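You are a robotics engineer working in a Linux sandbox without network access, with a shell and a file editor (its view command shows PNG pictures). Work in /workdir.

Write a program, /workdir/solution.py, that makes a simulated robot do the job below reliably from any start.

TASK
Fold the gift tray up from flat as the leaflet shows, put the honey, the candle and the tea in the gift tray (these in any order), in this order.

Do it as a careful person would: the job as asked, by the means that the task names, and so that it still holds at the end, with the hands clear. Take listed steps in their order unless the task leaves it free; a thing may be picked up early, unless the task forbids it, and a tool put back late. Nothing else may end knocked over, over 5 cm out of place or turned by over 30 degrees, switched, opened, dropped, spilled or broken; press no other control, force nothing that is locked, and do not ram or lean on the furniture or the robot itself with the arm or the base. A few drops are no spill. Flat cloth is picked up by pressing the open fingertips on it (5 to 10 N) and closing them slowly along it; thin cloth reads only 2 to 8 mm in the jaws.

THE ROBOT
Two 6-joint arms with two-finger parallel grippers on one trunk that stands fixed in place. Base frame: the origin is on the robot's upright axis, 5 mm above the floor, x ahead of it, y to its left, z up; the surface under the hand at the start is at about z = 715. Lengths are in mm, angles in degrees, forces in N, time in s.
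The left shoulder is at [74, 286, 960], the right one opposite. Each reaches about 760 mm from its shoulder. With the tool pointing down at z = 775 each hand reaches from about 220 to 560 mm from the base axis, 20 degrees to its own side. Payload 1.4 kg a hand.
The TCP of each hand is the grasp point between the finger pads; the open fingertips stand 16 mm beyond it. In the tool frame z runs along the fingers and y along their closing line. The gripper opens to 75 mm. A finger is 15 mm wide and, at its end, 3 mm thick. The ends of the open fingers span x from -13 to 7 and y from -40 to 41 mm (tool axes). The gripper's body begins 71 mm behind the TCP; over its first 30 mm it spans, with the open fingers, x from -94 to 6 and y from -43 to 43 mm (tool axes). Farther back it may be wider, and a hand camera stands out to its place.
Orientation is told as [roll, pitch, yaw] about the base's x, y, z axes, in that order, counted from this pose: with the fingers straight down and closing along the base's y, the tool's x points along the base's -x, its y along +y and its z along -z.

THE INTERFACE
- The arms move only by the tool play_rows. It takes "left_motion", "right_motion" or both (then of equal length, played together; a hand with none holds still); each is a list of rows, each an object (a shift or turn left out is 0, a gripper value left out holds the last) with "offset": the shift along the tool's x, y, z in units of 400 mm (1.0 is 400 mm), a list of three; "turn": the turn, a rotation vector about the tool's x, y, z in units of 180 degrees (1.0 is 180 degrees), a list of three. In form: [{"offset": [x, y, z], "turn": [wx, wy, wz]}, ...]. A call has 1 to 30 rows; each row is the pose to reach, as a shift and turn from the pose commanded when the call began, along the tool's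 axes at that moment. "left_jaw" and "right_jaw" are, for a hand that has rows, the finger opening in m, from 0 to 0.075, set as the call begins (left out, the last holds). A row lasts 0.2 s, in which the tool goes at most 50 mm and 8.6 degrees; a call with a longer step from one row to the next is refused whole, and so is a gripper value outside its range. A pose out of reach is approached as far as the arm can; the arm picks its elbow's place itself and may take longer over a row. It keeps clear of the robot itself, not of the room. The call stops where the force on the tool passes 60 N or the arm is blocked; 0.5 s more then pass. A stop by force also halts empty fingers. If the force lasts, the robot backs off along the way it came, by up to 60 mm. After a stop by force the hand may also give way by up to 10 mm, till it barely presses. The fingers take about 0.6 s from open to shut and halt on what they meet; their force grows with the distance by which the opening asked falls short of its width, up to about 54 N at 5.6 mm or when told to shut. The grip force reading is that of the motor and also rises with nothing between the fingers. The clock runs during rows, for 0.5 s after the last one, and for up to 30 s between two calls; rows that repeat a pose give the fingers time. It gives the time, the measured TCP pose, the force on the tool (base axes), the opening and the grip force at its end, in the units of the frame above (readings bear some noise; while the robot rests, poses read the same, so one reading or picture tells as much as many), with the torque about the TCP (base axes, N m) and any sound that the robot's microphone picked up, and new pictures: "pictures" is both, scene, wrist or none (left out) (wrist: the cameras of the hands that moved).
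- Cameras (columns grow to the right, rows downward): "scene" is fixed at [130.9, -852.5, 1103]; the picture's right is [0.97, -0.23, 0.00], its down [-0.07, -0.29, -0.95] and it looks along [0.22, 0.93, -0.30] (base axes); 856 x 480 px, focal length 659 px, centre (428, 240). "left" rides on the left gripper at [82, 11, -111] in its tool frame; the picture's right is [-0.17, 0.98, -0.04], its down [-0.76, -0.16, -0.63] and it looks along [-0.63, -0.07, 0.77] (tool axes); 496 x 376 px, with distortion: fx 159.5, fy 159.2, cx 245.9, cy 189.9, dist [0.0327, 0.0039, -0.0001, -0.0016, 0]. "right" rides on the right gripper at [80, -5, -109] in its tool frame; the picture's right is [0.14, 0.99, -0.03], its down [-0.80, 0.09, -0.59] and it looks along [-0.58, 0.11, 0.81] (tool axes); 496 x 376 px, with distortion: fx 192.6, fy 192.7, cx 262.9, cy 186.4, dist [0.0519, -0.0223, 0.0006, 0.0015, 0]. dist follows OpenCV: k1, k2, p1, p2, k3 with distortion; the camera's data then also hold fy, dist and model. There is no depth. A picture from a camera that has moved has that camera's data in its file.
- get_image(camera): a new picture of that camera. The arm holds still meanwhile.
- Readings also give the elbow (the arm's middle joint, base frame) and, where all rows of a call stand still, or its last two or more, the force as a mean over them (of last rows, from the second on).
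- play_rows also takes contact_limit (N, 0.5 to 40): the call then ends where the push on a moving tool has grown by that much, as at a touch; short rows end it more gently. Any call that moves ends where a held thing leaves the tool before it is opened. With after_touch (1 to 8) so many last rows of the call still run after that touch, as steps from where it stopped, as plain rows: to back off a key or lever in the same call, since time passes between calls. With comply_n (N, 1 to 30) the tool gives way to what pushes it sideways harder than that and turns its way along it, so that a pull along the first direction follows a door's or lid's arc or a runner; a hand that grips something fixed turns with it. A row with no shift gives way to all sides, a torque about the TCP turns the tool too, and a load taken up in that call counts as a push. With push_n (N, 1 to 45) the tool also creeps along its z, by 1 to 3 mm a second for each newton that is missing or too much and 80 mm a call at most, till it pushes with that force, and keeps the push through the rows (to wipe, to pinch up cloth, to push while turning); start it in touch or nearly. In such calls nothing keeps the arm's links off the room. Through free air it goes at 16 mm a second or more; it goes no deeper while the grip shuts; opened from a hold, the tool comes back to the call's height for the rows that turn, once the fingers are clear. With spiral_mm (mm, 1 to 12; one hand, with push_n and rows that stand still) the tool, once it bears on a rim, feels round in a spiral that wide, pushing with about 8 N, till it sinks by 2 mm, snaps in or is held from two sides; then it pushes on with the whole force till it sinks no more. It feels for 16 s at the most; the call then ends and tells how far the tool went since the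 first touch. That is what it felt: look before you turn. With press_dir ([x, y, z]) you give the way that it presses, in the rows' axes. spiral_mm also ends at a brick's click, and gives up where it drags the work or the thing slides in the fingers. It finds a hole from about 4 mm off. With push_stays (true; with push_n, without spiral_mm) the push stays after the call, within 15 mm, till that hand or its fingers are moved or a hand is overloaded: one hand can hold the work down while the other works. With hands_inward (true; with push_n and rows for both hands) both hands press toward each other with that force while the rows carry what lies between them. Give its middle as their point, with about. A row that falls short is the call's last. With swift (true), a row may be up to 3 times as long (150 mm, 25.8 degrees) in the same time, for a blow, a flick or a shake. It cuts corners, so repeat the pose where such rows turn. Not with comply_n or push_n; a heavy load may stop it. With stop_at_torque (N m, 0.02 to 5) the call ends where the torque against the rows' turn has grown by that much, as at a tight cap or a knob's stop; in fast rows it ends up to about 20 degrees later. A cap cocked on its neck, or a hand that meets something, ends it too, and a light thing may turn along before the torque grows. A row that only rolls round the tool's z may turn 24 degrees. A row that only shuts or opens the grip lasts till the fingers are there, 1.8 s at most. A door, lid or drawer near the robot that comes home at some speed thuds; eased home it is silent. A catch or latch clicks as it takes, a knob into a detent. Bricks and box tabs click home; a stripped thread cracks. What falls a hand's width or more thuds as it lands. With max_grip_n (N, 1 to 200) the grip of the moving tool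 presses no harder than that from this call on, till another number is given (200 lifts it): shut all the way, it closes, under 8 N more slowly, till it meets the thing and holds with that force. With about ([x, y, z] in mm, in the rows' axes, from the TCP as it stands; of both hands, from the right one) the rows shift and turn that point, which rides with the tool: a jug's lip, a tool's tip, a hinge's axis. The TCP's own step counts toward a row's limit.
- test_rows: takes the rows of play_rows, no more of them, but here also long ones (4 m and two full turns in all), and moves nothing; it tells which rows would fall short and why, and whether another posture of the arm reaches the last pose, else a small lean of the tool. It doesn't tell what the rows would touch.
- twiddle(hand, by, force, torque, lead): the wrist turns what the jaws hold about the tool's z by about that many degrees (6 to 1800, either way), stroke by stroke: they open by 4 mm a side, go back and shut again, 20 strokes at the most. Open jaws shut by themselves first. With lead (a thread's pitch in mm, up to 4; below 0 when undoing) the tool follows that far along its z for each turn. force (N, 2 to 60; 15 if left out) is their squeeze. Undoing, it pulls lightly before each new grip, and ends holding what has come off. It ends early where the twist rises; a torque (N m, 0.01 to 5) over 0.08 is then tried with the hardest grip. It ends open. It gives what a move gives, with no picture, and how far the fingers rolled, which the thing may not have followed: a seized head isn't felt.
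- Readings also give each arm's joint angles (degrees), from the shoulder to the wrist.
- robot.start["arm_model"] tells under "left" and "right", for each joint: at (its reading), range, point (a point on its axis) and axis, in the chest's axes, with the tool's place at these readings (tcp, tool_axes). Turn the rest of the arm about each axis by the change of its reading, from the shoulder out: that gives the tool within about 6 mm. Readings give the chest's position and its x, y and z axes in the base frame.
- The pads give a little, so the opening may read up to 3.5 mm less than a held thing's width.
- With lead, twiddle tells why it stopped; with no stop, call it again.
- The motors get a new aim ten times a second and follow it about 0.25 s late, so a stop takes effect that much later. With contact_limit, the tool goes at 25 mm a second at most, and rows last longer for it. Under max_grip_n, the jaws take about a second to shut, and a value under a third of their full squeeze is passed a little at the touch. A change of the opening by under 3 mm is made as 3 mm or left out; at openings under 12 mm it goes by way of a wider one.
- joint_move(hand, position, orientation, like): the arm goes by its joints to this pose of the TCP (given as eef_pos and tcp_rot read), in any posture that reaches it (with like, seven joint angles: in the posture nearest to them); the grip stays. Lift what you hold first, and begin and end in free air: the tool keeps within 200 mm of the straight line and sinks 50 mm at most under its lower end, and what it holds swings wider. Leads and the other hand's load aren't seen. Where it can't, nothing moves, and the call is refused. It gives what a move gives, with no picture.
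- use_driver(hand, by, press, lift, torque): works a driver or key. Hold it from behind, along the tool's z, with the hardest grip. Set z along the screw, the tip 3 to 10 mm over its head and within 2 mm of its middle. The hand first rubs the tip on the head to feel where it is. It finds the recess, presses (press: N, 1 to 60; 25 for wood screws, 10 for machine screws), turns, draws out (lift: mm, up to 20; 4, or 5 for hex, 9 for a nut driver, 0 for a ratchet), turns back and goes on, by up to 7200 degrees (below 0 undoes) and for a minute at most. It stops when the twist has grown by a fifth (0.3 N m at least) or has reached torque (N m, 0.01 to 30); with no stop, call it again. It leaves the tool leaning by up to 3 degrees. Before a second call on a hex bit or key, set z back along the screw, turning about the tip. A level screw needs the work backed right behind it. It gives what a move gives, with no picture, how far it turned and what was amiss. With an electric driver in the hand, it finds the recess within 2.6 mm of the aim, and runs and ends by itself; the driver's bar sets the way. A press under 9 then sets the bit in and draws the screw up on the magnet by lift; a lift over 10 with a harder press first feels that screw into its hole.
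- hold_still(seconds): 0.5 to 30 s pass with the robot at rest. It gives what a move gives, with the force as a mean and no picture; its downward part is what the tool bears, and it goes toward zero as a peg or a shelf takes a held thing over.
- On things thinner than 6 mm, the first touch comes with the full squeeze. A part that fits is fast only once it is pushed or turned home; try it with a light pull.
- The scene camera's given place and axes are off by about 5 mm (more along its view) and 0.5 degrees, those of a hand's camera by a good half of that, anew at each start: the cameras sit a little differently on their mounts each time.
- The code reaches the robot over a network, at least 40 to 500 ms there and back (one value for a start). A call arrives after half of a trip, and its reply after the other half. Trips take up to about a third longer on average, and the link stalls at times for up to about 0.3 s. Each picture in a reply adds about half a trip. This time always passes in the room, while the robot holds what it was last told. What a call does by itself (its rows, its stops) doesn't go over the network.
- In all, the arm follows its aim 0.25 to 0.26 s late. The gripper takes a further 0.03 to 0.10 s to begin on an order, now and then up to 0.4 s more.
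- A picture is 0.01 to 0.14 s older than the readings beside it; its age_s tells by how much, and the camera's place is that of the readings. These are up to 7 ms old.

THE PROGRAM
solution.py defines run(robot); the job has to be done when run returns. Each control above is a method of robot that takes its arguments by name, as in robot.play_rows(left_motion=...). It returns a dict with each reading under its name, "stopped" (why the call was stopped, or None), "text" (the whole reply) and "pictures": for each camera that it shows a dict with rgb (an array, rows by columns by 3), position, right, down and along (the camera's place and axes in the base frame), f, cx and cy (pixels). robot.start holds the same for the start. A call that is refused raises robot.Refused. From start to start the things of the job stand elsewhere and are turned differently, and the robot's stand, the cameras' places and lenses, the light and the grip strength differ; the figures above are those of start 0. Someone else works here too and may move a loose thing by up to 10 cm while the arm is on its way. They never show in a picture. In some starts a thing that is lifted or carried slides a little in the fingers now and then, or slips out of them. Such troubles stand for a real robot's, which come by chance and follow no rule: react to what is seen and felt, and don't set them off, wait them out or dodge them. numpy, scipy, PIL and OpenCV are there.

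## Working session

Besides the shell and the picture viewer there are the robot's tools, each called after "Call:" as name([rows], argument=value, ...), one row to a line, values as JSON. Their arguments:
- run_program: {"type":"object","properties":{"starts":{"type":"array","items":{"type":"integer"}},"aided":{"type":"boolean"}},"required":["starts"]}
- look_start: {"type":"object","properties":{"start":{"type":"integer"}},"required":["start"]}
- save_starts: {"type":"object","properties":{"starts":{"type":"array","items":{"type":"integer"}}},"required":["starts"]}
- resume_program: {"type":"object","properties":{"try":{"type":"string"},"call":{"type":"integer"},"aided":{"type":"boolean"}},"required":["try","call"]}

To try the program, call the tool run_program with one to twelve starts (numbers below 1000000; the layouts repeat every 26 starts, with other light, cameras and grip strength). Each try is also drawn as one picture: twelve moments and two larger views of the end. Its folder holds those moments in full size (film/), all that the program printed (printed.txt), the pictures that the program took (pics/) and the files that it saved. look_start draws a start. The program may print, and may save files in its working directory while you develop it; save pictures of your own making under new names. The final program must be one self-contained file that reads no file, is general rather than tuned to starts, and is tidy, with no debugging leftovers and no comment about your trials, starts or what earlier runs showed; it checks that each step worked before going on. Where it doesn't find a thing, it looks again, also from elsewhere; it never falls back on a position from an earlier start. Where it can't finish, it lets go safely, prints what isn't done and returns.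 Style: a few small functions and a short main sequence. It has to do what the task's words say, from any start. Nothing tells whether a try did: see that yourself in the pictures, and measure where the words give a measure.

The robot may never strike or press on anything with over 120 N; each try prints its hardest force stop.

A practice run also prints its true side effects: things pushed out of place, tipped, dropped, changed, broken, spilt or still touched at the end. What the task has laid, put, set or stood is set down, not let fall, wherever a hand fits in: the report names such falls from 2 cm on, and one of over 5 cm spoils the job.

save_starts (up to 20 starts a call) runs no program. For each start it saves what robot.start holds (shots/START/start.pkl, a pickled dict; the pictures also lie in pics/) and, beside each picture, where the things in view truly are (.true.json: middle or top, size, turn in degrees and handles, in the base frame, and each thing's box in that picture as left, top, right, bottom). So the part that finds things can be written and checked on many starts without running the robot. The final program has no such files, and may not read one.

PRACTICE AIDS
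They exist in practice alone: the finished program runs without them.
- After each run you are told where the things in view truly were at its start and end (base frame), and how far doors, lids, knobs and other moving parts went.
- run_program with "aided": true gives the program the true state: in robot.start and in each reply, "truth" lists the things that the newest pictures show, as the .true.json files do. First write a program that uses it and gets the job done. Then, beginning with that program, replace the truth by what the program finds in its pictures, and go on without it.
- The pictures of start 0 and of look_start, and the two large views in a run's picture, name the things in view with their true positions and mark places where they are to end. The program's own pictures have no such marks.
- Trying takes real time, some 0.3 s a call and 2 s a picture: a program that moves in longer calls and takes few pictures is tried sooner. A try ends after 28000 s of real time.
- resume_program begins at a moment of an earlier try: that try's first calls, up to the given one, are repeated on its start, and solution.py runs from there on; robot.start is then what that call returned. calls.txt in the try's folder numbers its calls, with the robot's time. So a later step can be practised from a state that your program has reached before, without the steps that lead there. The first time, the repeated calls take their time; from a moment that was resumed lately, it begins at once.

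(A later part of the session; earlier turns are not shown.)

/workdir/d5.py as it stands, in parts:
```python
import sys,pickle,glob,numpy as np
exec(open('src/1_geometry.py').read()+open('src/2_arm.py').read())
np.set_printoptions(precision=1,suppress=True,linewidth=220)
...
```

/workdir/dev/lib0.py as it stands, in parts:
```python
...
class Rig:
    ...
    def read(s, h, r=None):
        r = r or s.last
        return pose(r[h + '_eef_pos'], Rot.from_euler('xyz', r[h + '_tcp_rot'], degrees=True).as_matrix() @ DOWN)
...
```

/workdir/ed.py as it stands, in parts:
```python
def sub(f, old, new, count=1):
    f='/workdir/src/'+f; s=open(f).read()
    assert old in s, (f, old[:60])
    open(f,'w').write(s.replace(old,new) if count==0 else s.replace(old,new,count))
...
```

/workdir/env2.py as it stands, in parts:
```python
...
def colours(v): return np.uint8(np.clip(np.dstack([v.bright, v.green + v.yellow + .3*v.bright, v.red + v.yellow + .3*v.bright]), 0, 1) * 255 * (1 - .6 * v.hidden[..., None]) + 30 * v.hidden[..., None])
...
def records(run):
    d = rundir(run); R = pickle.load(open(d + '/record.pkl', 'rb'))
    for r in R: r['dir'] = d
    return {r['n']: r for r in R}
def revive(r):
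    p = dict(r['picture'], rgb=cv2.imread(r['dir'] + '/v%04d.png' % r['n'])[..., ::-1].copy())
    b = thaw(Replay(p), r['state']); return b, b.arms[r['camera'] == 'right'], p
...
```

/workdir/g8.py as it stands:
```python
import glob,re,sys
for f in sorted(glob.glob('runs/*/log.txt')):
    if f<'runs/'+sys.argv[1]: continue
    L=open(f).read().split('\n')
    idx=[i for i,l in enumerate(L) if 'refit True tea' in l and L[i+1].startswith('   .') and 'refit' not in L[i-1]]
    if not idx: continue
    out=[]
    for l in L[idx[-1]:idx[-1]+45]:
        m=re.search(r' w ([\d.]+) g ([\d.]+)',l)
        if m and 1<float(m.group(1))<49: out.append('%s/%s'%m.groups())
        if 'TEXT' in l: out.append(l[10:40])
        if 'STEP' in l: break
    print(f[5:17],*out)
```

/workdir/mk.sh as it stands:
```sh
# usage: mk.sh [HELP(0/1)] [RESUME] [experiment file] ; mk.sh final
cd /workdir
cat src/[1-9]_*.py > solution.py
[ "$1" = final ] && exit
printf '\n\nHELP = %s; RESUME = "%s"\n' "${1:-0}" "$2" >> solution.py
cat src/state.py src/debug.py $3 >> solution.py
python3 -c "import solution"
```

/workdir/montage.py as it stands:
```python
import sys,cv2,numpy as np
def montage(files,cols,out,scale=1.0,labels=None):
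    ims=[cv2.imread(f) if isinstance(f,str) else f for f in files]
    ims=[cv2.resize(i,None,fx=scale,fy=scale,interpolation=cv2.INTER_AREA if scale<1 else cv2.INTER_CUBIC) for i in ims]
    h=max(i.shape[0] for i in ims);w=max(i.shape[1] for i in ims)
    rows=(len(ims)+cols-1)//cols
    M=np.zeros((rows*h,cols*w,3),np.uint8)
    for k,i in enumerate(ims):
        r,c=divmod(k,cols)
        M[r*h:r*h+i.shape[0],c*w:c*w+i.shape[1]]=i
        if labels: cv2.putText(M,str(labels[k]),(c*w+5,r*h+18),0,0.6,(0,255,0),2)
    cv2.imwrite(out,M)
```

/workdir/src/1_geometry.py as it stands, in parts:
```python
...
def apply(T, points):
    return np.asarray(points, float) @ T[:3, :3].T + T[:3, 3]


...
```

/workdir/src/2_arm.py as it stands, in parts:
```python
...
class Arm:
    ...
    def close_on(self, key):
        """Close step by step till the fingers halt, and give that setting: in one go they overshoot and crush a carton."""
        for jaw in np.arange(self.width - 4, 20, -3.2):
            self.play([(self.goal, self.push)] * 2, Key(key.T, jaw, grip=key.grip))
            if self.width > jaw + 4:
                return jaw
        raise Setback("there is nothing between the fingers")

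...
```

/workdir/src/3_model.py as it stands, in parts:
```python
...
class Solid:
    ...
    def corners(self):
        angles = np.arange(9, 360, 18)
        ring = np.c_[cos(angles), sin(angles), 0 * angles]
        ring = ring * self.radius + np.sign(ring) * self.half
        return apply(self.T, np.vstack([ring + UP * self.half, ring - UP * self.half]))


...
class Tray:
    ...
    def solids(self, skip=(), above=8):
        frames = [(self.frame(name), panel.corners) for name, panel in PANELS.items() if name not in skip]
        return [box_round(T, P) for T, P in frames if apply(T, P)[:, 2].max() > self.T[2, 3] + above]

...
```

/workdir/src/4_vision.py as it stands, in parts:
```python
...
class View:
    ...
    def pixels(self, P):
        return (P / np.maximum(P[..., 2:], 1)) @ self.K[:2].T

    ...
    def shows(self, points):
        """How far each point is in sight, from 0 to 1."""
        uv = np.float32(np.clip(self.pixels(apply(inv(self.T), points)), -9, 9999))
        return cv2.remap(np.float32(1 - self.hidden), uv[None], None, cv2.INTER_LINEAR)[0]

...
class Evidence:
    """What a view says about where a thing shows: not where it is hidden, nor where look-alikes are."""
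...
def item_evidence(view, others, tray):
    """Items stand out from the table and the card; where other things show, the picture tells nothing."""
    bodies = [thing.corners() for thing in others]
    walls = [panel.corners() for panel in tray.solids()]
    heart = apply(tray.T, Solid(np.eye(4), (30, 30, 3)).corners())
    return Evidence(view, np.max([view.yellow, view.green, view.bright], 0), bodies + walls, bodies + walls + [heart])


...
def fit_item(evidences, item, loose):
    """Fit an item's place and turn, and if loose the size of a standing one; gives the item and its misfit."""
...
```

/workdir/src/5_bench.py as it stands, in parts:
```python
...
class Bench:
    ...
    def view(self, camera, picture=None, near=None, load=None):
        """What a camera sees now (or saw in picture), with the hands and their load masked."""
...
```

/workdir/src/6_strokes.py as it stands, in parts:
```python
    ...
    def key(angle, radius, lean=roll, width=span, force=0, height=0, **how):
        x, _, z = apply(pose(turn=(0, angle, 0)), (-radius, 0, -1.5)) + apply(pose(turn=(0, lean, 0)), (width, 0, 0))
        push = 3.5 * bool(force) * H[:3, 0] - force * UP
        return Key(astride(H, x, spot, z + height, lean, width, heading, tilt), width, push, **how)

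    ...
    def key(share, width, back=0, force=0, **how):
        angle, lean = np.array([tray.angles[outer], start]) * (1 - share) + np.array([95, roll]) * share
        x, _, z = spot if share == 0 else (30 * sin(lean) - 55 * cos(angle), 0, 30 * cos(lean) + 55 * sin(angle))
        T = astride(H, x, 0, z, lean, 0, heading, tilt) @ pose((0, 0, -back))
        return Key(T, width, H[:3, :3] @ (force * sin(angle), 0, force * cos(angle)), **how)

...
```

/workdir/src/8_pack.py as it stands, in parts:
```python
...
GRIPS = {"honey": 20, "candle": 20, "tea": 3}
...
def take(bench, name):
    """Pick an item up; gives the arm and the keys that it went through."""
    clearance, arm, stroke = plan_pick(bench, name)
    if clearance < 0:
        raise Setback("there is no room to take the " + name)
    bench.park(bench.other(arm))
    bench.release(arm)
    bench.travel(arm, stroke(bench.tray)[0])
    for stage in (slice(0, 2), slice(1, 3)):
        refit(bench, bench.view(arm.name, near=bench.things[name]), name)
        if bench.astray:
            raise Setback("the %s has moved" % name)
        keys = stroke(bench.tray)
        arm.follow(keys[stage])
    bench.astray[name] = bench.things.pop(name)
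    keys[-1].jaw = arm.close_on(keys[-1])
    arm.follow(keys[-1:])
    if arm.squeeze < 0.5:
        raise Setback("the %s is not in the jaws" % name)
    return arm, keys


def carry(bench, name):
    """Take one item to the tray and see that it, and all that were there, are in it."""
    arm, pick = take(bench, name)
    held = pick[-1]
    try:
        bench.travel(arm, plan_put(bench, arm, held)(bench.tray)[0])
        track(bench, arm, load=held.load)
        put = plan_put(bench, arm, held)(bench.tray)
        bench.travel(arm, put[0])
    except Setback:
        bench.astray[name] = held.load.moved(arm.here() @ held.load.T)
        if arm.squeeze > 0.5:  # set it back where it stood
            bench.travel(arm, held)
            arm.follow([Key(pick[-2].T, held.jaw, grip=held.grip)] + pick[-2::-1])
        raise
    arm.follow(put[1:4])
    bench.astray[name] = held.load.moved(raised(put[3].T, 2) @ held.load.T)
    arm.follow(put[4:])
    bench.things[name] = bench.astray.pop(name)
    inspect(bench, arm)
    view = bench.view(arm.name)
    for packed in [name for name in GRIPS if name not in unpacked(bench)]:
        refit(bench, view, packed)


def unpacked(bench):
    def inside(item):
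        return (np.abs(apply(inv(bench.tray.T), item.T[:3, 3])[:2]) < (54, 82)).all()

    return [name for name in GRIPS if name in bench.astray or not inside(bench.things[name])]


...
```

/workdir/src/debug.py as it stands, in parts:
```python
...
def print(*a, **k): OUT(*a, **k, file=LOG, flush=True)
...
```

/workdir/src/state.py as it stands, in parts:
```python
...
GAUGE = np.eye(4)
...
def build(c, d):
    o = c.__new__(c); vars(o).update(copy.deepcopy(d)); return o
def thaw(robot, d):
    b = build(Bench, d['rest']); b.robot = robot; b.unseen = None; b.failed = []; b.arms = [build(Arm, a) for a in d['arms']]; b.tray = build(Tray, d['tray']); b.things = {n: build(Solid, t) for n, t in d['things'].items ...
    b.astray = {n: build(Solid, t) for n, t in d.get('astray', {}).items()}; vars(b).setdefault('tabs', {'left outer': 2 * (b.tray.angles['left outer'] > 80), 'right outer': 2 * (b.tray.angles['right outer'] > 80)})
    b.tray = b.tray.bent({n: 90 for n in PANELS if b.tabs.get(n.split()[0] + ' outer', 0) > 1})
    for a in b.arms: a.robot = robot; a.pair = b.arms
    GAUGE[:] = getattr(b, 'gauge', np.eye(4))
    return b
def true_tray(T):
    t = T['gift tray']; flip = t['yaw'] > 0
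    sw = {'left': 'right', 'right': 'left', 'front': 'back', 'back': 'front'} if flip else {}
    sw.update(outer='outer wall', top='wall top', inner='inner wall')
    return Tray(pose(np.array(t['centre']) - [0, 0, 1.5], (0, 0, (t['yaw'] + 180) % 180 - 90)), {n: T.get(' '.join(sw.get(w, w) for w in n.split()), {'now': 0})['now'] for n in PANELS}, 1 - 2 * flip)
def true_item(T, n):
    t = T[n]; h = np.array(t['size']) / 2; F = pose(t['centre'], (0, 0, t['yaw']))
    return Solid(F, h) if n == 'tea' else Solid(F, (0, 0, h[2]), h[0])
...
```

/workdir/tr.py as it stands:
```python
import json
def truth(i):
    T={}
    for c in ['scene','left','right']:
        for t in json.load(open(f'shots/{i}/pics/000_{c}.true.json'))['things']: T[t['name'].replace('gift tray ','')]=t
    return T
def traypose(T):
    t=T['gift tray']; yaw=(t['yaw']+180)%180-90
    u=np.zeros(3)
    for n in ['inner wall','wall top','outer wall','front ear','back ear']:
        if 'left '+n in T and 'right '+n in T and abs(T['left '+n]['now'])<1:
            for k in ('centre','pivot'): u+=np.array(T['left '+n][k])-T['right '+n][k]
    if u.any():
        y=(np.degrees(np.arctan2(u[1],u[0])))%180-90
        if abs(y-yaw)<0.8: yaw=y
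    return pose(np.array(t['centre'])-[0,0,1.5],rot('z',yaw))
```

```bash
cd /workdir && python3 g8.py 0 | cut -c1-260; grep JAW runs/095_start7/log.txt | tr '\n' ';'
```

```text
039_start4/l heard: crack 34.7/6.1 34.7/6.4 34.7/6.5 34.7/6.6 34.7/5.9 34.7/6.8 34.7/6.3 34.7/5.9 34.7/5.7 48.7/0.0 48.7/0.1
042_start3/l 42.2/6.9 42.2/5.9 42.2/6.4 42.2/6.0 42.2/6.8 42.2/6.8 42.2/6.7 42.2/6.3 42.2/5.3
064_start0/l 37.6/3.0 37.6/3.7 37.6/3.4 37.6/3.9 37.6/3.6 37.6/3.3 37.6/3.3 37.6/3.7 37.6/3.5
066_start3/l 42.2/6.4 42.2/6.6 42.2/5.8 42.2/7.0 42.2/6.5 42.2/6.3 42.2/6.3 42.2/5.2
066_start6/l 39.1/6.0 39.1/6.3 39.1/6.3 39.1/5.9 39.1/6.8 39.1/6.2 39.1/6.6 39.1/6.1 39.1/6.1
066_start7/l heard: crack 31.1/0.2 31.3/5.4 31.3/5.3 31.3/5.0 31.3/4.9 31.3/5.1 31.3/5.8 31.3/4.8 31.3/5.6
075_start11/ 46.9/0.0 43.9/0.0 40.9/0.0 37.0/0.2 36.6/6.5 36.6/6.7 36.6/6.4 36.6/6.4 36.6/6.3 36.6/6.1 36.6/6.3 36.6/6.0 36.6/5.7 36.6/6.7
075_start8/l 46.3/0.1 43.3/0.0 40.3/0.3 39.2/6.5 39.2/7.0 39.2/7.0 39.2/7.3 39.2/7.1 39.2/7.4 39.2/6.5 39.4/5.4
075_start9/l 47.3/0.0 43.4/0.1 42.4/0.2 39.5/0.1 37.2/4.5 37.2/4.6 37.2/4.8 37.2/3.9 37.2/3.6 37.2/3.9 37.2/4.1 37.2/4.3 37.2/3.9 37.2/4.1
091_start16/ 46.8/0.1 43.7/0.0 39.8/0.1 37.1/1.4 36.4/4.9 36.4/5.4 36.4/5.0 36.4/5.3 36.4/5.6 36.4/5.5 36.4/5.2 36.4/5.2 36.4/5.2 36.4/5.5
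091_start17/ 47.9/0.0 45.2/0.0 42.2/5.3 42.2/5.1 42.2/4.9 42.2/5.6 42.2/5.5 42.2/5.8 42.2/5.5 42.2/5.6 42.2/5.6 42.2/6.3 42.2/6.0
091_start20/ 48.0/0.1 45.0/0.1 42.0/0.4 41.0/5.7 41.0/5.1 41.0/5.0 41.0/5.0 41.0/4.9 41.0/4.6 41.0/5.0 41.0/4.9 41.0/4.9 41.0/5.6
093_start21/ 47.0/0.1 42.9/0.1 41.8/0.0 38.9/0.0 37.4/6.4 37.4/7.0 37.4/6.8 37.4/6.4 37.4/7.0 37.4/6.7 37.4/6.6 37.4/6.8 37.4/6.5 37.4/6.6
094_start18/ 47.1/0.0 44.2/0.0 41.6/2.8 41.6/3.4 41.6/2.4 heard: crack 36.6/5.3 36.6/5.0 36.6/4.8 36.6/6.0 36.6/5.0 36.6/5.3 36.6/5.2 37.5/6.0
094_start19/ 46.2/0.1 43.2/0.1 39.4/0.8 stopped in row 2 (right hand): 38.1/2.2 38.1/2.2 38.1/2.4 38.1/1.7 38.1/3.0 38.1/1.7 38.1/2.6 38.1/2.0 38.1/2.3 38.1/2.4 38.1/2.2 38.4/2.2
094_start22/ 48.2/0.1 45.1/0.0 42.2/0.0 41.4/4.8 41.4/5.0 41.4/4.5 41.4/5.0 41.4/4.7 41.4/4.4 41.4/5.7 41.4/5.3 41.4/5.0 41.4/5.0
094_start23/ 47.2/0.0 43.5/0.0 39.8/1.6 39.5/3.8 39.5/4.5 39.5/4.4 39.5/4.1 39.5/3.8 39.5/4.2 39.5/4.1 39.5/3.8 39.5/3.8
094_start24/ 46.8/0.0 43.9/0.1 41.0/0.0 39.6/7.1 39.6/7.6 39.6/6.8 39.6/7.1 39.6/7.1 39.6/7.0 39.6/6.8 39.6/7.0 39.6/7.2 39.6/7.1
094_start25/ 47.5/0.1 43.5/0.1 40.5/0.0 38.6/0.1 36.5/6.0 36.5/6.3 36.5/6.4 36.5/6.4 36.5/6.1 36.5/6.5 36.5/6.7 36.5/6.5 36.5/6.2 36.5/5.8
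095_start18/
095_start7/l 44.4/0.3 44.4/0.3 48.4/0.1 43.4/0.1 43.4/0.1 48.4/0.1 43.4/0.1 43.4/0.1 47.4/0.0 42.4/0.0 42.4/0.0 46.4/0.0 41.4/0.0 41.4/0.0 45.4/0.0 40.6/0.6 40.6/0.6 45.5/0.0 40.6/0.0 40.6/0.0 44.6/0.2 40.0/2.2 40.0/2.2 44.0/0.0 topped in row 2 (right hand):  
#55 JAW 44.3 w 44.4 g 0.3;#57 JAW 43.6 w 43.4 g 0.1;#59 JAW 42.9 w 43.4 g 0.1;#61 JAW 42.2 w 42.4 g 0.0;#63 JAW 41.5 w 41.4 g 0.0;#65 JAW 40.8 w 40.6 g 0.6;#67 JAW 40.1 w 40.6 g 0.0;#69 JAW 39.4 w 40.0 g 2.2;#72 JAW 38.7 w 38.2 g 7.3;#74 JAW 38.0 w 38.9 g 3.6;#76 JAW 37.3 w 38.3 g 7.2;#78 JAW 36.6 w 37.8 g 8.1;#80 JAW 35.9 w 37.4 g 7.5;#82 JAW 35.2 w 37.0 g 8.6;#84 JAW 34.5 w 36.6 g 8.8;#86 JAW 33.8 w 35.4 g 9.2;
```

```bash
cd /workdir && cat ed.py g7.py g2.py && cat > e1.py <<'E'
from ed import *
sub('2_arm.py','''            if self.width > jaw + 4:
                return jaw''','''            if self.squeeze > 0.65 * key.grip or self.width > jaw + 4:
                return jaw''')
sub('2_arm.py','''"""Close step by step till the fingers halt, and give that setting: in one go they overshoot and crush a carton."""''','''"""Close step by step till the fingers hold, and give that setting: in one go they would crush a carton."""''')
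sub('8_pack.py','if arm.squeeze < 0.5:','if arm.squeeze < 0.8:')
sub('8_pack.py','if arm.squeeze > 0.5:','if arm.squeeze > 0.8:')
E
python3 e1.py; grep -c refit runs/09[1-4]*/log.txt; grep 'refit False' runs/09[1-4]*/log.txt | cut -c1-170
```

```text
def sub(f, old, new, count=1):
    f='/workdir/src/'+f; s=open(f).read()
    assert old in s, (f, old[:60])
    open(f,'w').write(s.replace(old,new) if count==0 else s.replace(old,new,count))
def cut(f, start, end, new):
    f='/workdir/src/'+f; s=open(f).read(); a=s.index(start); b=s.index(end,a) if end else len(s)
    open(f,'w').write(s[:a]+new+s[b:])
exec(open('env2.py').read())
ims=[]
for arg in sys.argv[1:]:
    run,ns=arg.split(':'); R=records(run)
    for n in eval(ns+','):
        b,a,p=revive(R[n]); name=R[n]['item']; it=b.things[name]; v=b.view(R[n]['camera'],near=it); del b.things[name]
        f,e=fit_item([item_evidence(v,b.things.values(),b.tray)],it,False); print(n,name,(f.T-it.T)[:3,3],'%.3f'%e,a.q,item_report(f,R[n]['truth'],name))
        im=drawn(b,v,p,[([(it.corners(),1)],(255,0,255)),([(f.corners(),1)],(255,255,255))]); ims+=[im,colours(v)]
montage(ims,4,'m1.png',0.8)
__name__='x'
exec(open('g1.py').read())
_fit=fit_item
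def fit_item(e,i,l):
    r=_fit(e,i,l)
    if os.environ.get('V'): print('    cand %.2f'%sys._getframe(3 if sys.version_info<(3,12) else 2).f_locals['score'].max(),i.T[:2,3],'->',r[0].T[:2,3],2*r[0].half,'%.1f share %.3f n%d'%(r[0].radius,r[1],len(e)))
    return r
for run in sys.argv[1:]:
    f='/tmp/sv_%s.pkl'%run
    if os.path.exists(f):
        d,vs,T=pickle.load(open(f,'rb')); b=thaw(None,d); views=[build(View,v) for v in vs]
    else:
        b,views,T=survey_views(run); pickle.dump((freeze(b),[vars(v) for v in views],T),open(f,'wb'))
    GAUGE[:3, 3] = (b.tray.T - true_tray(T).T)[:3, 3]
    b.things={'leaflet':find_leaflet(views,b.tray)}
    print(run)
    def search(bench,model,views,new):
        r=find_item(views, model, list(bench.things.values()), bench.tray, new)
        if not r: raise Setback('missing')
        return r
    try:
        if 'find_items' in globals(): find_items(b,views)
        else:
            for name, model in (("tea", CARTON), ("candle", JAR), ("honey", JAR)): b.things[name] = search(b, model, views, True)
            b.things["honey"], b.things["candle"] = sorted((b.things["honey"], b.things["candle"]), key=lambda item: item.half[2] / item.radius)
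    except Setback as e: print('  FAIL',e)
    for n in GRIPS:
        if n in b.things: print('  ',item_report(b.things[n],T,n))
runs/091_start16/log.txt:9
runs/091_start17/log.txt:9
runs/091_start18/log.txt:1
runs/091_start19/log.txt:0
runs/091_start20/log.txt:9
runs/091_start21/log.txt:3
runs/092_start20/log.txt:0
runs/093_start21/log.txt:7
runs/094_start18/log.txt:12
runs/094_start19/log.txt:7
runs/094_start22/log.txt:12
runs/094_start23/log.txt:14
runs/094_start24/log.txt:17
runs/094_start25/log.txt:24
runs/091_start18/log.txt:#528 refit False honey (320,45,-72) d[ 39.6 -17.2   0.3] size[0.  0.  1.5] r-1.5 yaw0 tilt0
runs/093_start21/log.txt:#640 refit False tea (416,4,-53) d[2.5 6.  5.2] size[2.6 1.9 2.1] r0.0 yaw0 tilt0
runs/094_start24/log.txt:#537 refit False honey (364,234,-4) d[ 359.7 -525.2    1.3] size[0.  0.  1.6] r0.4 yaw0 tilt0
runs/094_start24/log.txt:#546 refit False honey (364,234,-4) d[ 359.5 -525.     4.8] size[0.  0.  1.6] r0.4 yaw0 tilt0
runs/094_start24/log.txt:#555 refit False honey (364,234,-4) d[ 360.4 -525.1    4.8] size[0.  0.  1.6] r0.4 yaw0 tilt0
runs/094_start24/log.txt:#564 refit False honey (364,234,-4) d[ 362.3 -523.6    4.7] size[0.  0.  1.6] r0.4 yaw0 tilt0
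runs/094_start24/log.txt:#643 refit False honey (370,32,-64) d[ 353.1 -323.     1.9] size[0.  0.  1.6] r0.4 yaw0 tilt0
runs/094_start24/log.txt:#652 refit False honey (370,32,-64) d[ 353.9 -323.1    1.6] size[0.  0.  1.6] r0.4 yaw0 tilt0
runs/094_start24/log.txt:#661 refit False honey (370,32,-64) d[ 354.6 -322.3    1.9] size[0.  0.  1.6] r0.4 yaw0 tilt0
runs/094_start24/log.txt:#670 refit False honey (370,32,-64) d[ 355.8 -321.7    2. ] size[0.  0.  1.6] r0.4 yaw0 tilt0
runs/094_start24/log.txt:#679 refit False honey (370,32,-64) d[ 356.6 -321.2    2. ] size[0.  0.  1.6] r0.4 yaw0 tilt0
runs/094_start24/log.txt:#688 refit False honey (370,32,-64) d[ 351.5 -324.9    1.9] size[0.  0.  1.6] r0.4 yaw0 tilt0
runs/094_start25/log.txt:#503 refit False honey (543,363,72) d[ 17.8 -11.4   0.1] size[0.  0.  0.2] r-1.3 yaw0 tilt0
runs/094_start25/log.txt:#515 refit False honey (543,363,72) d[ 17.4 -13.9   2.2] size[0.  0.  0.2] r-1.3 yaw0 tilt0
runs/094_start25/log.txt:#527 refit False honey (543,363,72) d[ 16.9 -14.3   2.9] size[0.  0.  0.2] r-1.3 yaw0 tilt0
runs/094_start25/log.txt:#539 refit False honey (543,363,72) d[ 17.7 -14.1   2.1] size[0.  0.  0.2] r-1.3 yaw0 tilt0
runs/094_start25/log.txt:#551 refit False honey (543,363,72) d[ 16.3 -12.2   2.6] size[0.  0.  0.2] r-1.3 yaw0 tilt0
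runs/094_start25/log.txt:#630 refit False tea (260,-445,-102) d[-3.6 90.3  1.2] size[0.8 0.1 2.4] r0.0 yaw-4 tilt0
```

```bash
cd /workdir && cat env2.py g1.py && cat > g9.py <<'E'
exec(open('env2.py').read())
import glob
for d in sorted(glob.glob('runs/09[1-9]_*')+glob.glob('runs/1[0-9][0-9]_*')):
    run=d[5:]
    if len(sys.argv)>1 and run<sys.argv[1]: continue
    try: R=records(run)
    except Exception as e: continue
    out=[]
    for n,r in R.items():
        if 'item' not in r: continue
        b,a,p=revive(r); taking='take' in r['by']; T=r['truth']
        names=[r['item']] if taking else [x for x in GRIPS if x not in unpacked(b)]
        v=b.view(r['camera'],near=b.things[names[0]] if taking else None)
        for name in names:
            it=b.things.pop(name)
            f,e=fit_item([item_evidence(v,b.things.values(),b.tray)],it,False)
            dd=min(norm((f.T-GAUGE@true_item(T,k).T)[:2,3]) for k in GRIPS if k in T)
            b.things[name]=f
            out.append('%d%s%s %.2f/%d'%(n,'t' if taking else 'p',name[0],e,dd))
    if out: print(run,' '.join(out))
E
sh mk.sh 0; time python3 g9.py
```

```text
import glob, json, pickle, sys, time, os
for f in sorted(glob.glob('/workdir/src/[1-8]_*.py')): exec(compile(open(f).read(), f, 'exec'))
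np.set_printoptions(precision=1, suppress=True, linewidth=220)
from montage import montage
def rot(a,d): return np.eye(3)['xyz'.index(a)]*d
exec(open('tr.py').read())
def shot(i): return pickle.load(open(f'shots/{i}/start.pkl','rb'))
class Fake:
    def __init__(s, start): s.start = start
def overlay(view, picture, shapes):
    im = cv2.undistort(np.ascontiguousarray(picture['rgb'][..., ::-1]), view.K, np.float64(picture.get('dist', [0]*5)))
    for S, c in shapes:
        m = S if isinstance(S, np.ndarray) else view.draw(S)
        cv2.drawContours(im, cv2.findContours(np.uint8(m > .5), cv2.RETR_LIST, 1)[0], -1, c, 1)
    return im
def colours(v): return np.uint8(np.clip(np.dstack([v.bright, v.green + v.yellow + .3*v.bright, v.red + v.yellow + .3*v.bright]), 0, 1) * 255 * (1 - .6 * v.hidden[..., None]) + 30 * v.hidden[..., None])
exec(open('/workdir/src/state.py').read())
class Replay:
    def __init__(s, picture): s.picture = picture; s.Refused = Setback
    def get_image(s, camera): return {'pictures': {camera: s.picture}}
def rundir(run): return sorted(glob.glob('/workdir/runs/%s*' % run.replace('.','_start')))[0]
def records(run):
    d = rundir(run); R = pickle.load(open(d + '/record.pkl', 'rb'))
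    for r in R: r['dir'] = d
    return {r['n']: r for r in R}
def revive(r):
    p = dict(r['picture'], rgb=cv2.imread(r['dir'] + '/v%04d.png' % r['n'])[..., ::-1].copy())
    b = thaw(Replay(p), r['state']); return b, b.arms[r['camera'] == 'right'], p
def drawn(b, v, p, extra=()):
    return overlay(v, p, [(v.hidden, (255, 0, 0)), (b.tray.shapes(v.T[:3, 3]), (0, 255, 0))] + [([(t.corners(), 1)], (0, 255, 255)) for t in b.things.values()] + list(extra))
exec(open('env2.py').read())
def survey_views(run):
    f='/tmp/sv_%s.pkl'%run
    R=records(run); sights=[]; b=None; ns=sorted(R); scene=None
    for n in ns:
        r=R[n]
        if 'survey' not in r['by']: break
        if 'find_blank' in r['by']:
            if sights: break
            continue
        if 'search' in r['by']: break
        b1,a,p=revive(r)
        if b is None: b=b1
        v=b1.view(r['camera'])
        if r['camera']=='scene': scene=v; b.tray.facing=b1.tray.facing; break
        t=sight_blank(b1,v,30,0)
        if t: sights.append((b.arms[r['camera']=='right'],a.q,v,inv(v.T)@t.T))
    b.tray=b1.tray
    for a,a1 in zip(b.arms,b1.arms): a.error=a1.error
    calibrate(b,sights)
    return b,[s[2] for s in sights]+[scene],r['truth']
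if __name__=='__main__':
    b,views,T=survey_views(sys.argv[1])
    for n in GRIPS: print(n,T[n]['centre'],T[n]['size'])
    ims=[]
    for v in views:
        ims+= [cv2.resize(np.uint8(np.clip(v.rgb[...,::-1],0,255)),(496,376)), cv2.resize(colours(v),(496,376))]
    montage(ims,6,'m1.png',0.6)
091_start16 493th 0.00/11 522ph 0.01/2 525tc 0.00/6 553ph 0.01/1 553pc 0.00/3 555tt 0.01/3 587ph 0.02/2 587pc 0.00/1 587pt 0.00/14
091_start17 682th 0.00/6 708ph 0.00/1 711tt 0.00/2 742ph 0.01/5 742pt 0.01/6 744tc 0.02/3 774ph 0.01/6 774pc 0.00/7 774pt 0.00/15
091_start18 528th 0.05/0
091_start20 485th 0.03/3 514ph 0.01/2 517tc 0.01/3 547ph 0.01/1 547pc 0.00/4 549tt 0.00/5 580ph 0.01/2 580pc 0.00/5 580pt 0.02/11
091_start21 519th 0.00/2 547ph 0.01/1 550tc 0.00/3
093_start21 579tc 0.00/3 606ph 0.01/5 606pc 0.00/2 608tt 0.01/4 640ph 0.01/12 640pc 0.00/3 640pt 0.01/26
094_start18 554th 0.14/2 557th 0.11/3 586ph 0.00/2 589tc 0.01/2 592tc 0.02/3 622ph 0.00/3 622pc 0.01/2 624tt 0.00/4 627tt 0.00/3 657ph 0.00/4 657pc 0.01/2 657pt 0.01/8
094_start19 550th 0.01/7 553th 0.01/3 584ph 0.00/4 586tt 0.00/6 589tt 0.00/7 622ph 0.00/3 622pt 0.01/1
094_start22 560th 0.00/7 563th 0.01/7 591ph 0.00/5 594tc 0.02/4 597tc 0.02/4 626ph 0.00/2 626pc 0.01/2 629tt 0.01/3 632tt 0.00/3 661ph 0.00/5 661pc 0.02/3 661pt 0.01/9
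094_start23 603th 0.01/5 606th 0.03/5 635ph 0.01/5 638tc 0.00/7 641tc 0.00/6 676tc 0.00/7 679tc 0.00/6 710ph 0.01/1 710pc 0.00/1 712tt 0.00/6 715tt 0.00/6 745ph 0.01/1 745pc 0.00/1 745pt 0.01/1
094_start24 537th 0.19/14 546th 0.20/13 555th 0.20/11 564th 0.26/20 574tc 0.00/9 577tc 0.00/8 606pc 0.01/4 609tt 0.00/7 612tt 0.02/7 641pc 0.01/6 641pt 0.01/2 643th 0.20/22 652th 0.25/19 661th 0.22/12 670th 0.22/13 679th 0.20/15 688th 0.17/16
094_start25 500th 0.09/21 503th 0.18/27 512th 0.10/22 515th 0.17/28 524th 0.10/22 527th 0.18/27 536th 0.12/22 539th 0.17/27 548th 0.09/20 551th 0.19/28 560th 0.01/13 563th 0.02/14 590ph 0.01/6 593tc 0.00/13 596tc 0.00/14 625ph 0.00/5 625pc 0.00/1 627tt 0.00/8 630tt 0.55/123 639tt 0.00/12 642tt 0.00/12 669ph 0.00/6 669pc 0.00/2 669pt 0.01/14
095_start18 51tt 0.01/4 54tt 0.55/86
095_start7 45tt 0.00/2 48tt 0.01/5
real	0m23.302s
user	0m25.147s
sys	0m2.329s
```

```bash
cd /workdir && cat > e1.py <<'E'
from ed import *
sub('4_vision.py','''    return Evidence(view, np.max([view.yellow, view.green, view.bright], 0), bodies + walls, bodies + walls + [heart])''','''    return Evidence(view, np.minimum(1, view.yellow + view.green), bodies + walls, bodies + walls + [heart], view.bright)''')
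E
python3 e1.py; python3 g9.py; python3 g7.py 094.24:537,564 094.25:500,503 094.18:554 093:640
```

```text
091_start16 493th 0.00/11 522ph 0.01/2 525tc 0.00/6 553ph 0.01/0 553pc 0.00/3 555tt 0.01/3 587ph 0.01/2 587pc 0.00/0 587pt 0.00/14
091_start17 682th 0.00/6 708ph 0.00/1 711tt 0.00/2 742ph 0.01/6 742pt 0.01/6 744tc 0.02/3 774ph 0.01/6 774pc 0.00/7 774pt 0.00/15
091_start18 528th 0.04/0
091_start20 485th 0.03/3 514ph 0.00/2 517tc 0.00/3 547ph 0.01/1 547pc 0.00/5 549tt 0.00/5 580ph 0.01/2 580pc 0.00/5 580pt 0.01/16
091_start21 519th 0.00/2 547ph 0.01/1 550tc 0.00/3
093_start21 579tc 0.00/3 606ph 0.00/16 606pc 0.00/2 608tt 0.01/4 640ph 0.00/17 640pc 0.00/3 640pt 0.00/28
094_start18 554th 0.01/3 557th 0.00/4 586ph 0.00/2 589tc 0.01/2 592tc 0.01/3 622ph 0.00/3 622pc 0.01/2 624tt 0.00/4 627tt 0.00/4 657ph 0.00/3 657pc 0.01/2 657pt 0.01/10
094_start19 550th 0.01/7 553th 0.01/4 584ph 0.00/4 586tt 0.00/6 589tt 0.00/6 622ph 0.00/3 622pt 0.01/1
094_start22 560th 0.00/7 563th 0.01/7 591ph 0.00/5 594tc 0.02/4 597tc 0.02/4 626ph 0.00/3 626pc 0.01/4 629tt 0.01/3 632tt 0.00/3 661ph 0.00/5 661pc 0.02/3 661pt 0.01/12
094_start23 603th 0.00/5 606th 0.00/6 635ph 0.00/18 638tc 0.00/7 641tc 0.00/7 676tc 0.00/7 679tc 0.00/6 710ph 0.01/3 710pc 0.00/1 712tt 0.00/6 715tt 0.00/6 745ph 0.01/3 745pc 0.00/1 745pt 0.01/1
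094_start24 537th 0.00/15 546th 0.00/14 555th 0.00/12 564th 0.00/20 574tc 0.00/9 577tc 0.00/8 606pc 0.01/4 609tt 0.00/6 612tt 0.00/7 641pc 0.00/19 641pt 0.01/3 643th 0.01/23 652th 0.00/19 661th 0.00/13 670th 0.00/14 679th 0.00/15 688th 0.00/16
094_start25 500th 0.01/15 503th 0.06/20 512th 0.01/16 515th 0.08/23 524th 0.01/16 527th 0.07/24 536th 0.01/17 539th 0.07/23 548th 0.01/16 551th 0.08/24 560th 0.00/13 563th 0.00/13 590ph 0.00/6 593tc 0.00/13 596tc 0.00/14 625ph 0.00/6 625pc 0.00/1 627tt 0.00/8 630tt 0.55/123 639tt 0.00/12 642tt 0.00/12 669ph 0.00/7 669pc 0.00/2 669pt 0.00/18
095_start18 51tt 0.00/4 54tt 0.54/87
095_start7 45tt 0.00/1 48tt 0.01/5
537 honey [-5.5 -1.3  0. ] 0.002 [  4.7  53.2  70.    4.9 100.4   3.8] honey (364,234,-4) d[ 354.2 -526.5    1.3] size[0.  0.  1.6] r0.4 yaw0 tilt0
564 honey [-10.7  -7.4   0. ] 0.003 [ -4.1  61.   58.3  15.9  66.7 -26.9] honey (364,234,-4) d[ 351.6 -531.     4.7] size[0.  0.  1.6] r0.4 yaw0 tilt0
500 honey [-6.6 -8.9  0. ] 0.005 [-13.4  56.9  52.3  73.7  89.5 104.3] honey (543,363,72) d[14.7 -5.6  0.1] size[0.  0.  0.2] r-1.3 yaw0 tilt0
503 honey [-1.  -0.1  0. ] 0.055 [-11.3  55.8  63.9  62.6  89.5 115.7] honey (543,363,72) d[ 16.8 -11.5   0.1] size[0.  0.  0.2] r-1.3 yaw0 tilt0
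554 honey [-17.5   0.3   0. ] 0.006 [ 36.2  30.2  98.1  49.   87.7 104.1] honey (343,31,-99) d[-0.7 -3.2  0.2] size[0.  0.  1.4] r-1.6 yaw0 tilt0
640 tea [22.5  5.4  0. ] 0.004 [37.6 46.5 62.9 67.8 90.6 37.1] tea (416,4,-53) d[25.  11.4  5.2] size[2.6 1.9 2.1] r0.0 yaw2 tilt0
```

View /workdir/m1.png

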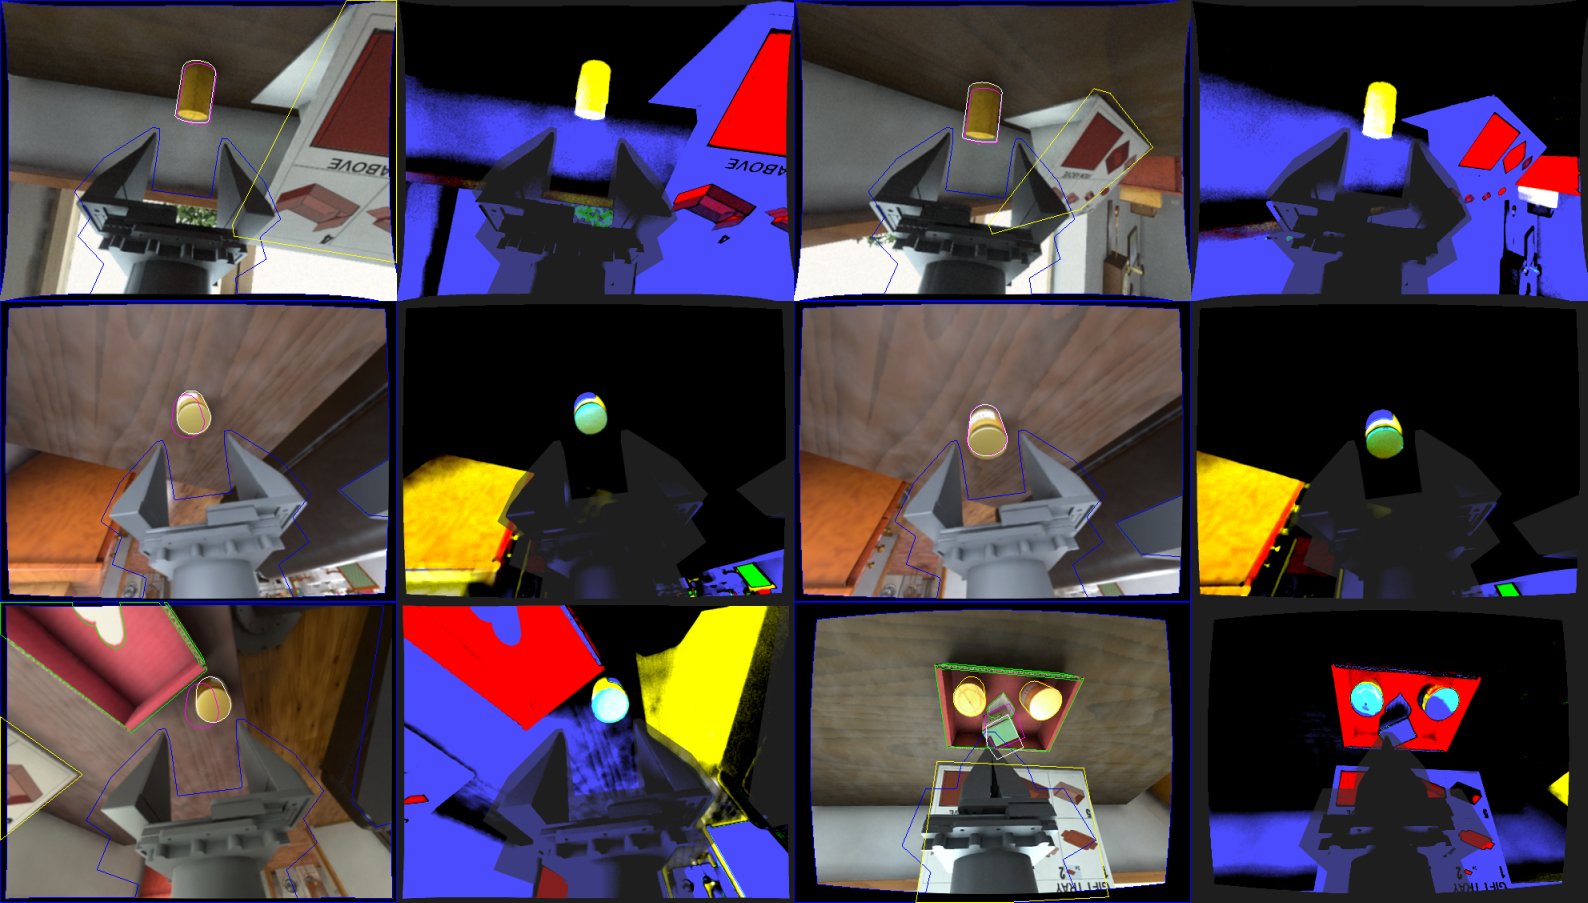

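```bash
cd /workdir && cat > e1.py <<'E'
from ed import *
sub('4_vision.py','''    walls = [panel.corners() for panel in tray.solids()]
    heart''','''    heart''')
sub('4_vision.py','''bodies + walls, bodies + walls + [heart], view.bright)''','''bodies, bodies + [heart], view.bright)''')
E
python3 e1.py; python3 g9.py; ls /tmp/sv_*.pkl | wc -l; ls /tmp/sv_*.pkl | tr '\n' ' '
```

```text
091_start16 493th 0.00/11 522ph 0.01/2 525tc 0.00/6 553ph 0.02/3 553pc 0.01/3 555tt 0.01/3 587ph 0.02/3 587pc 0.01/1 587pt 0.02/1
091_start17 682th 0.00/6 708ph 0.00/1 711tt 0.00/2 742ph 0.01/3 742pt 0.01/5 744tc 0.02/3 774ph 0.01/4 774pc 0.00/4 774pt 0.01/6
091_start18 528th 0.04/0
091_start20 485th 0.03/3 514ph 0.01/2 517tc 0.00/3 547ph 0.01/1 547pc 0.01/4 549tt 0.00/5 580ph 0.01/2 580pc 0.01/2 580pt 0.02/1
091_start21 519th 0.00/2 547ph 0.01/1 550tc 0.00/3
093_start21 579tc 0.00/3 606ph 0.01/5 606pc 0.00/2 608tt 0.01/4 640ph 0.02/5 640pc 0.00/3 640pt 0.03/13
094_start18 554th 0.01/3 557th 0.00/4 586ph 0.00/2 589tc 0.01/2 592tc 0.01/3 622ph 0.00/3 622pc 0.01/1 624tt 0.00/4 627tt 0.00/4 657ph 0.00/3 657pc 0.01/2 657pt 0.02/3
094_start19 550th 0.01/7 553th 0.02/5 584ph 0.00/3 586tt 0.00/6 589tt 0.00/7 622ph 0.00/1 622pt 0.01/1
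094_start22 560th 0.00/7 563th 0.01/7 591ph 0.01/4 594tc 0.02/4 597tc 0.02/4 626ph 0.00/3 626pc 0.02/6 629tt 0.01/3 632tt 0.00/3 661ph 0.01/0 661pc 0.03/3 661pt 0.02/1
094_start23 603th 0.00/5 606th 0.00/6 635ph 0.02/1 638tc 0.00/7 641tc 0.00/7 676tc 0.00/7 679tc 0.00/6 710ph 0.02/1 710pc 0.00/2 712tt 0.00/6 715tt 0.00/6 745ph 0.01/1 745pc 0.00/2 745pt 0.02/1
094_start24 537th 0.00/15 546th 0.00/14 555th 0.00/12 564th 0.00/20 574tc 0.00/9 577tc 0.00/8 606pc 0.01/3 609tt 0.00/6 612tt 0.00/7 641pc 0.01/2 641pt 0.01/3 643th 0.01/23 652th 0.00/19 661th 0.00/13 670th 0.00/14 679th 0.00/15 688th 0.00/16
094_start25 500th 0.01/15 503th 0.06/20 512th 0.01/16 515th 0.08/23 524th 0.01/16 527th 0.07/24 536th 0.01/17 539th 0.07/23 548th 0.01/16 551th 0.08/24 560th 0.00/13 563th 0.00/13 590ph 0.00/6 593tc 0.00/13 596tc 0.00/14 625ph 0.00/5 625pc 0.00/1 627tt 0.00/8 630tt 0.55/123 639tt 0.00/12 642tt 0.00/12 669ph 0.00/6 669pc 0.00/2 669pt 0.02/3
095_start18 51tt 0.00/4 54tt 0.54/87
095_start7 45tt 0.00/1 48tt 0.01/5
11
/tmp/sv_075.10.pkl /tmp/sv_075.11.pkl /tmp/sv_075.8.pkl /tmp/sv_075.9.pkl /tmp/sv_077.12.pkl /tmp/sv_077.13.pkl /tmp/sv_077.14.pkl /tmp/sv_077.15.pkl /tmp/sv_077.16.pkl /tmp/sv_077.17.pkl /tmp/sv_091.19.pkl 
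```

```bash
cd /workdir && (python3 g2.py 075.8 075.9 075.10 075.11 077.12 077.13 077.14 077.15 077.16 077.17 > /tmp/a.txt 2>&1 & python3 g2.py 091.19 091.20 091.21 094.18 094.19 094.22 094.23 094.24 094.25 095.7 > /tmp/b.txt 2>&1; wait); cat /tmp/a.txt /tmp/b.txt | sed 's/ yaw0 tilt0//; s/  */ /g' | tr '\n' '|' | sed 's/|0/\n0/g'
```

```text
075.8| honey (212,399,148) d[15.2 2.1 1.4] size[0. 0. 3.8] r-0.5| candle (439,-204,155) d[-9.7 -2.9 -1.8] size[ 0. 0. -1.7] r0.5| tea (292,-273,-142) d[-11.6 7. 2.9] size[0.6 0.1 7.7] r0.0 yaw-2 tilt0
075.9| honey (322,348,-45) d[ 5.9 2.8 -0.8] size[ 0. 0. -2.5] r-0.4| candle (386,-283,-118) d[-1.2 -3.9 -3. ] size[ 0. 0. -6.9] r1.3| tea (491,-239,45) d[ 0.8 -5.2 -0.4] size[ 2.7 1.9 -1.8] r0.0 yaw-1 tilt0
075.10| honey (367,403,-28) d[-9.5 2.5 -0. ] size[ 0. 0. -0.] r-1.5| candle (495,-35,-43) d[11.4 6.5 -2.5] size[ 0. 0. -5.] r0.7| tea (479,-173,-7) d[17.2 4.2 0.5] size[ 1.8 0.9 -0. ] r0.0 yaw1 tilt0
075.11| honey (519,111,-177) d[-4.8 -2. 3.3] size[0. 0. 5.5] r-0.4| candle (243,-296,-177) d[ 2.6 -1.7 -2.7] size[ 0. 0. -5.4] r0.7| tea (332,-399,147) d[4.2 0.2 0.6] size[3.1 2.8 1.2] r0.0
077.12| honey (524,418,80) d[-4.1 -3.5 1.9] size[0. 0. 1.8] r-0.6| candle (540,-333,-15) d[ 5.9 -4.3 -2.2] size[ 0. 0. -5.3] r1.2| tea (379,-217,135) d[ 1.1 -1.4 0.8] size[0.6 0.2 0.5] r0.0
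077.13| honey (413,233,98) d[-7.9 -1.1 1.3] size[0. 0. 1.6] r-1.3| candle (504,-275,85) d[ 4.8 3.4 -1.1] size[ 0. 0. -3.2] r1.7| tea (456,-394,-35) d[8.4 0.9 0.1] size[ 2.6 1.8 -0.7] r0.0 yaw1 tilt0
077.14| honey (442,185,-27) d[-9.4 -1. 2.2] size[0. 0. 4.4] r-0.4| candle (536,-353,55) d[ 6.9 2.3 -3.3] size[ 0. 0. -5.6] r1.4| tea (269,-373,-88) d[ 5.6 -2. 0.7] size[-0.7 -2.5 1.4] r0.0
077.15| honey (486,307,12) d[-9.6 0.4 0.3] size[0. 0. 1.7] r-0.9| candle (384,-331,59) d[10.6 -2.1 -1.3] size[ 0. 0. -2.6] r0.2| tea (428,-244,23) d[ 7.8 -0.2 -0.2] size[1.3 1.8 0.7] r0.0 yaw2 tilt0
077.16| honey (380,262,107) d[-8.5 -7.6 1.4] size[0. 0. 3.8] r-0.6| candle (380,-372,-67) d[ 5.7 -0.8 -2. ] size[ 0. 0. -3.9] r0.4| tea (417,-445,-172) d[4.2 3. 0.8] size[3.2 3. 3.6] r0.0 yaw3 tilt0
077.17| honey (223,453,21) d[-3.4 -3.6 3.4] size[0. 0. 6.9] r-1.4| candle (595,-94,-149) d[ 2.1 2.3 -2. ] size[ 0. 0. -2.9] r2.0| tea (495,-114,68) d[6. 2.8 0.5] size[-2.5 -2.9 1.1] r0.0 yaw-5 tilt0
091.19| FAIL missing| candle (441,-131,-107) d[-1.5 -1.5 -1.8] size[ 0. 0. -3.6] r1.9| tea (390,-208,-89) d[-1.1 -2.7 -1.5] size[ 1.5 -0.1 -2.1] r0.0
091.20| FAIL missing| candle (409,-374,73) d[206.7 553.2 -5.5] size[ 0. 0. -10.9] r1.9| tea (491,-378,142) d[-71.1 15.2 -1.9] size[ 7.5 -1.1 -2.7] r0.0 yaw46 tilt0
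091.21| honey (417,338,107) d[5.5 1.3 1.6] size[0. 0. 2.2] r-1.8| candle (385,-353,103) d[-2.8 -1.2 -0.4] size[ 0. 0. -1.7] r-0.2| tea (630,-248,-32) d[-4.5 -1.6 1. ] size[2.7 1.9 1.9] r0.0 yaw-1 tilt0
094.18| FAIL missing| candle (347,-490,158) d[ 12.7 517.5 -3.7] size[ 0. 0. -7.3] r0.9| tea (337,-407,174) d[ 5.5 -16.5 1.7] size[ 1.3 -2. 4.4] r0.0 yaw-48 tilt0
094.19| honey (145,478,63) d[ 294.5 -610.5 3.2] size[0. 0. 6.4] r-0.6| candle (441,-131,-107) d[-285.1 603.3 -0.8] size[ 0. 0. -1.6] r2.4| tea (390,-208,-89) d[-1. -2.9 -1.6] size[ 1.6 -0.1 -2.2] r0.0 yaw1 tilt0
094.22| honey (355,344,150) d[ 281.6 -575.9 4.7] size[0. 0. 9.5] r0.2| candle (641,-230,-44) d[-280.7 568.9 -2.6] size[ 0. 0. -3.2] r-1.4| tea (522,-316,-163) d[-3.8 -1.1 0.4] size[-0.3 -1.9 1.8] r0.0 yaw-2 tilt0
094.23| honey (537,47,-29) d[-8.5 0.7 2.4] size[0. 0. 4.8] r-1.3| candle (271,-395,133) d[ 3.7 -3.1 -2.7] size[ 0. 0. -6.4] r0.9| tea (454,-455,142) d[ 7.7 -0.2 -0.3] size[ 1.8 0. -0.6] r0.0 yaw1 tilt0
094.24| honey (364,234,-4) d[ 359. -525. 1.1] size[0. 0. 1.1] r0.3| candle (730,-282,67) d[-354.5 519.1 -2.2] size[ 0. 0. -4.4] r1.8| tea (376,-318,-57) d[-9.7 2. -1.2] size[-0. -0. -2.5] r0.0 yaw-3 tilt0
094.25| honey (543,363,72) d[17.9 4.3 -0. ] size[ 0. 0. -0.] r-2.1| candle (591,-423,-9) d[-10.7 -6.6 -1.1] size[ 0. 0. -3.2] r0.7| tea (265,-357,-104) d[-8.6 5.9 1.2] size[0.7 0.1 2.3] r0.0 yaw-2 tilt0
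095.7| honey (421,461,-155) d[ 176.7 -547.1 3.8] size[0. 0. 6.7] r-1.2| candle (599,-89,-139) d[-185.1 542.3 -0.2] size[ 0. 0. -0.4] r1.1| tea (526,-249,121) d[1.7 3. 2.2] size[-1. -1. 4.4] r0.0 yaw1 tilt0|
```

```bash
cd /workdir && V=1 python3 g2.py 091.20 094.18; cat > g10.py <<'E'
exec(open('env2.py').read())
# crops of each item in every survey view
rows=[]
for arg in sys.argv[1:]:
    run,names=arg.split(':')
    d,vs,T=pickle.load(open('/tmp/sv_%s.pkl'%run,'rb')); b=thaw(None,d); views=[build(View,v) for v in vs]
    GAUGE[:3, 3] = (b.tray.T - true_tray(T).T)[:3, 3]
    for name in names.split(','):
        it=true_item(T,name); it.T=GAUGE@it.T; A=[];B=[]
        for v in views:
            if v.shows(it.corners()).mean()>0.5:
                u=v.pixels(apply(inv(v.T),it.T[:3,3])); M=np.float32([[1.5,0,75-1.5*u[0]],[0,1.5,75-1.5*u[1]]])
                A.append(cv2.warpAffine(np.uint8(np.clip(v.rgb[...,::-1],0,255)),M,(150,150))); B.append(cv2.warpAffine(colours(v),M,(150,150)))
        for X in (A,B): rows.append(np.hstack((X[-10:]+[np.zeros((150,150,3),np.uint8)]*10)[:10]))
cv2.imwrite('m1.png',np.vstack(rows))
E
python3 g10.py 091.20:tea 094.18:tea
```

```text
091.20
    cand 0.56 [ 475. -370.] -> [ 448.3 -368.1] [58.5 40.  80. ] 0.0 share 0.344 n7
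    cand 0.56 [ 448.3 -368.1] -> [ 424.2 -366.1] [64.5 39.9 77.3] 0.0 share 0.218 n7
    cand 0.38 [605. 160.] -> [619.8 175.6] [ 0.  0. 62.] 22.5 share 0.033 n11
    cand 0.38 [619.8 175.6] -> [620.  175.8] [ 0.   0.  62.1] 22.4 share 0.034 n11
    cand 0.24 [ 245. -700.] -> [ 249.7 -730.6] [ 0.   0.  76.5] 26.9 share 0.468 n1
    cand 0.24 [ 249.7 -730.6] -> [ 250.5 -731.4] [ 0.   0.  78.7] 26.6 share 0.477 n1
  FAIL missing
   candle (409,-374,73) d[206.7 553.2  -5.5] size[  0.    0.  -10.9] r1.9 yaw0 tilt0
   tea (491,-378,142) d[-71.1  15.2  -1.9] size[ 7.5 -1.1 -2.7] r0.0 yaw46 tilt0
094.18
    cand 0.38 [ 330. -435.] -> [ 339.7 -420.2] [58.8 40.  84.2] 0.0 share 0.194 n3
    cand 0.38 [ 339.7 -420.2] -> [ 338.8 -416.9] [58.3 40.  82.4] 0.0 share 0.203 n3
    cand 0.35 [355.  35.] -> [356.   34.1] [ 0.   0.  59.5] 22.5 share 0.007 n6
    cand 0.35 [356.   34.1] -> [356.   34.2] [ 0.   0.  59.7] 22.4 share 0.007 n6
  FAIL missing
   candle (347,-490,158) d[ 12.7 517.5  -3.7] size[ 0.   0.  -7.3] r0.9 yaw0 tilt0
   tea (337,-407,174) d[  5.5 -16.5   1.7] size[ 1.3 -2.   4.4] r0.0 yaw-48 tilt0
```

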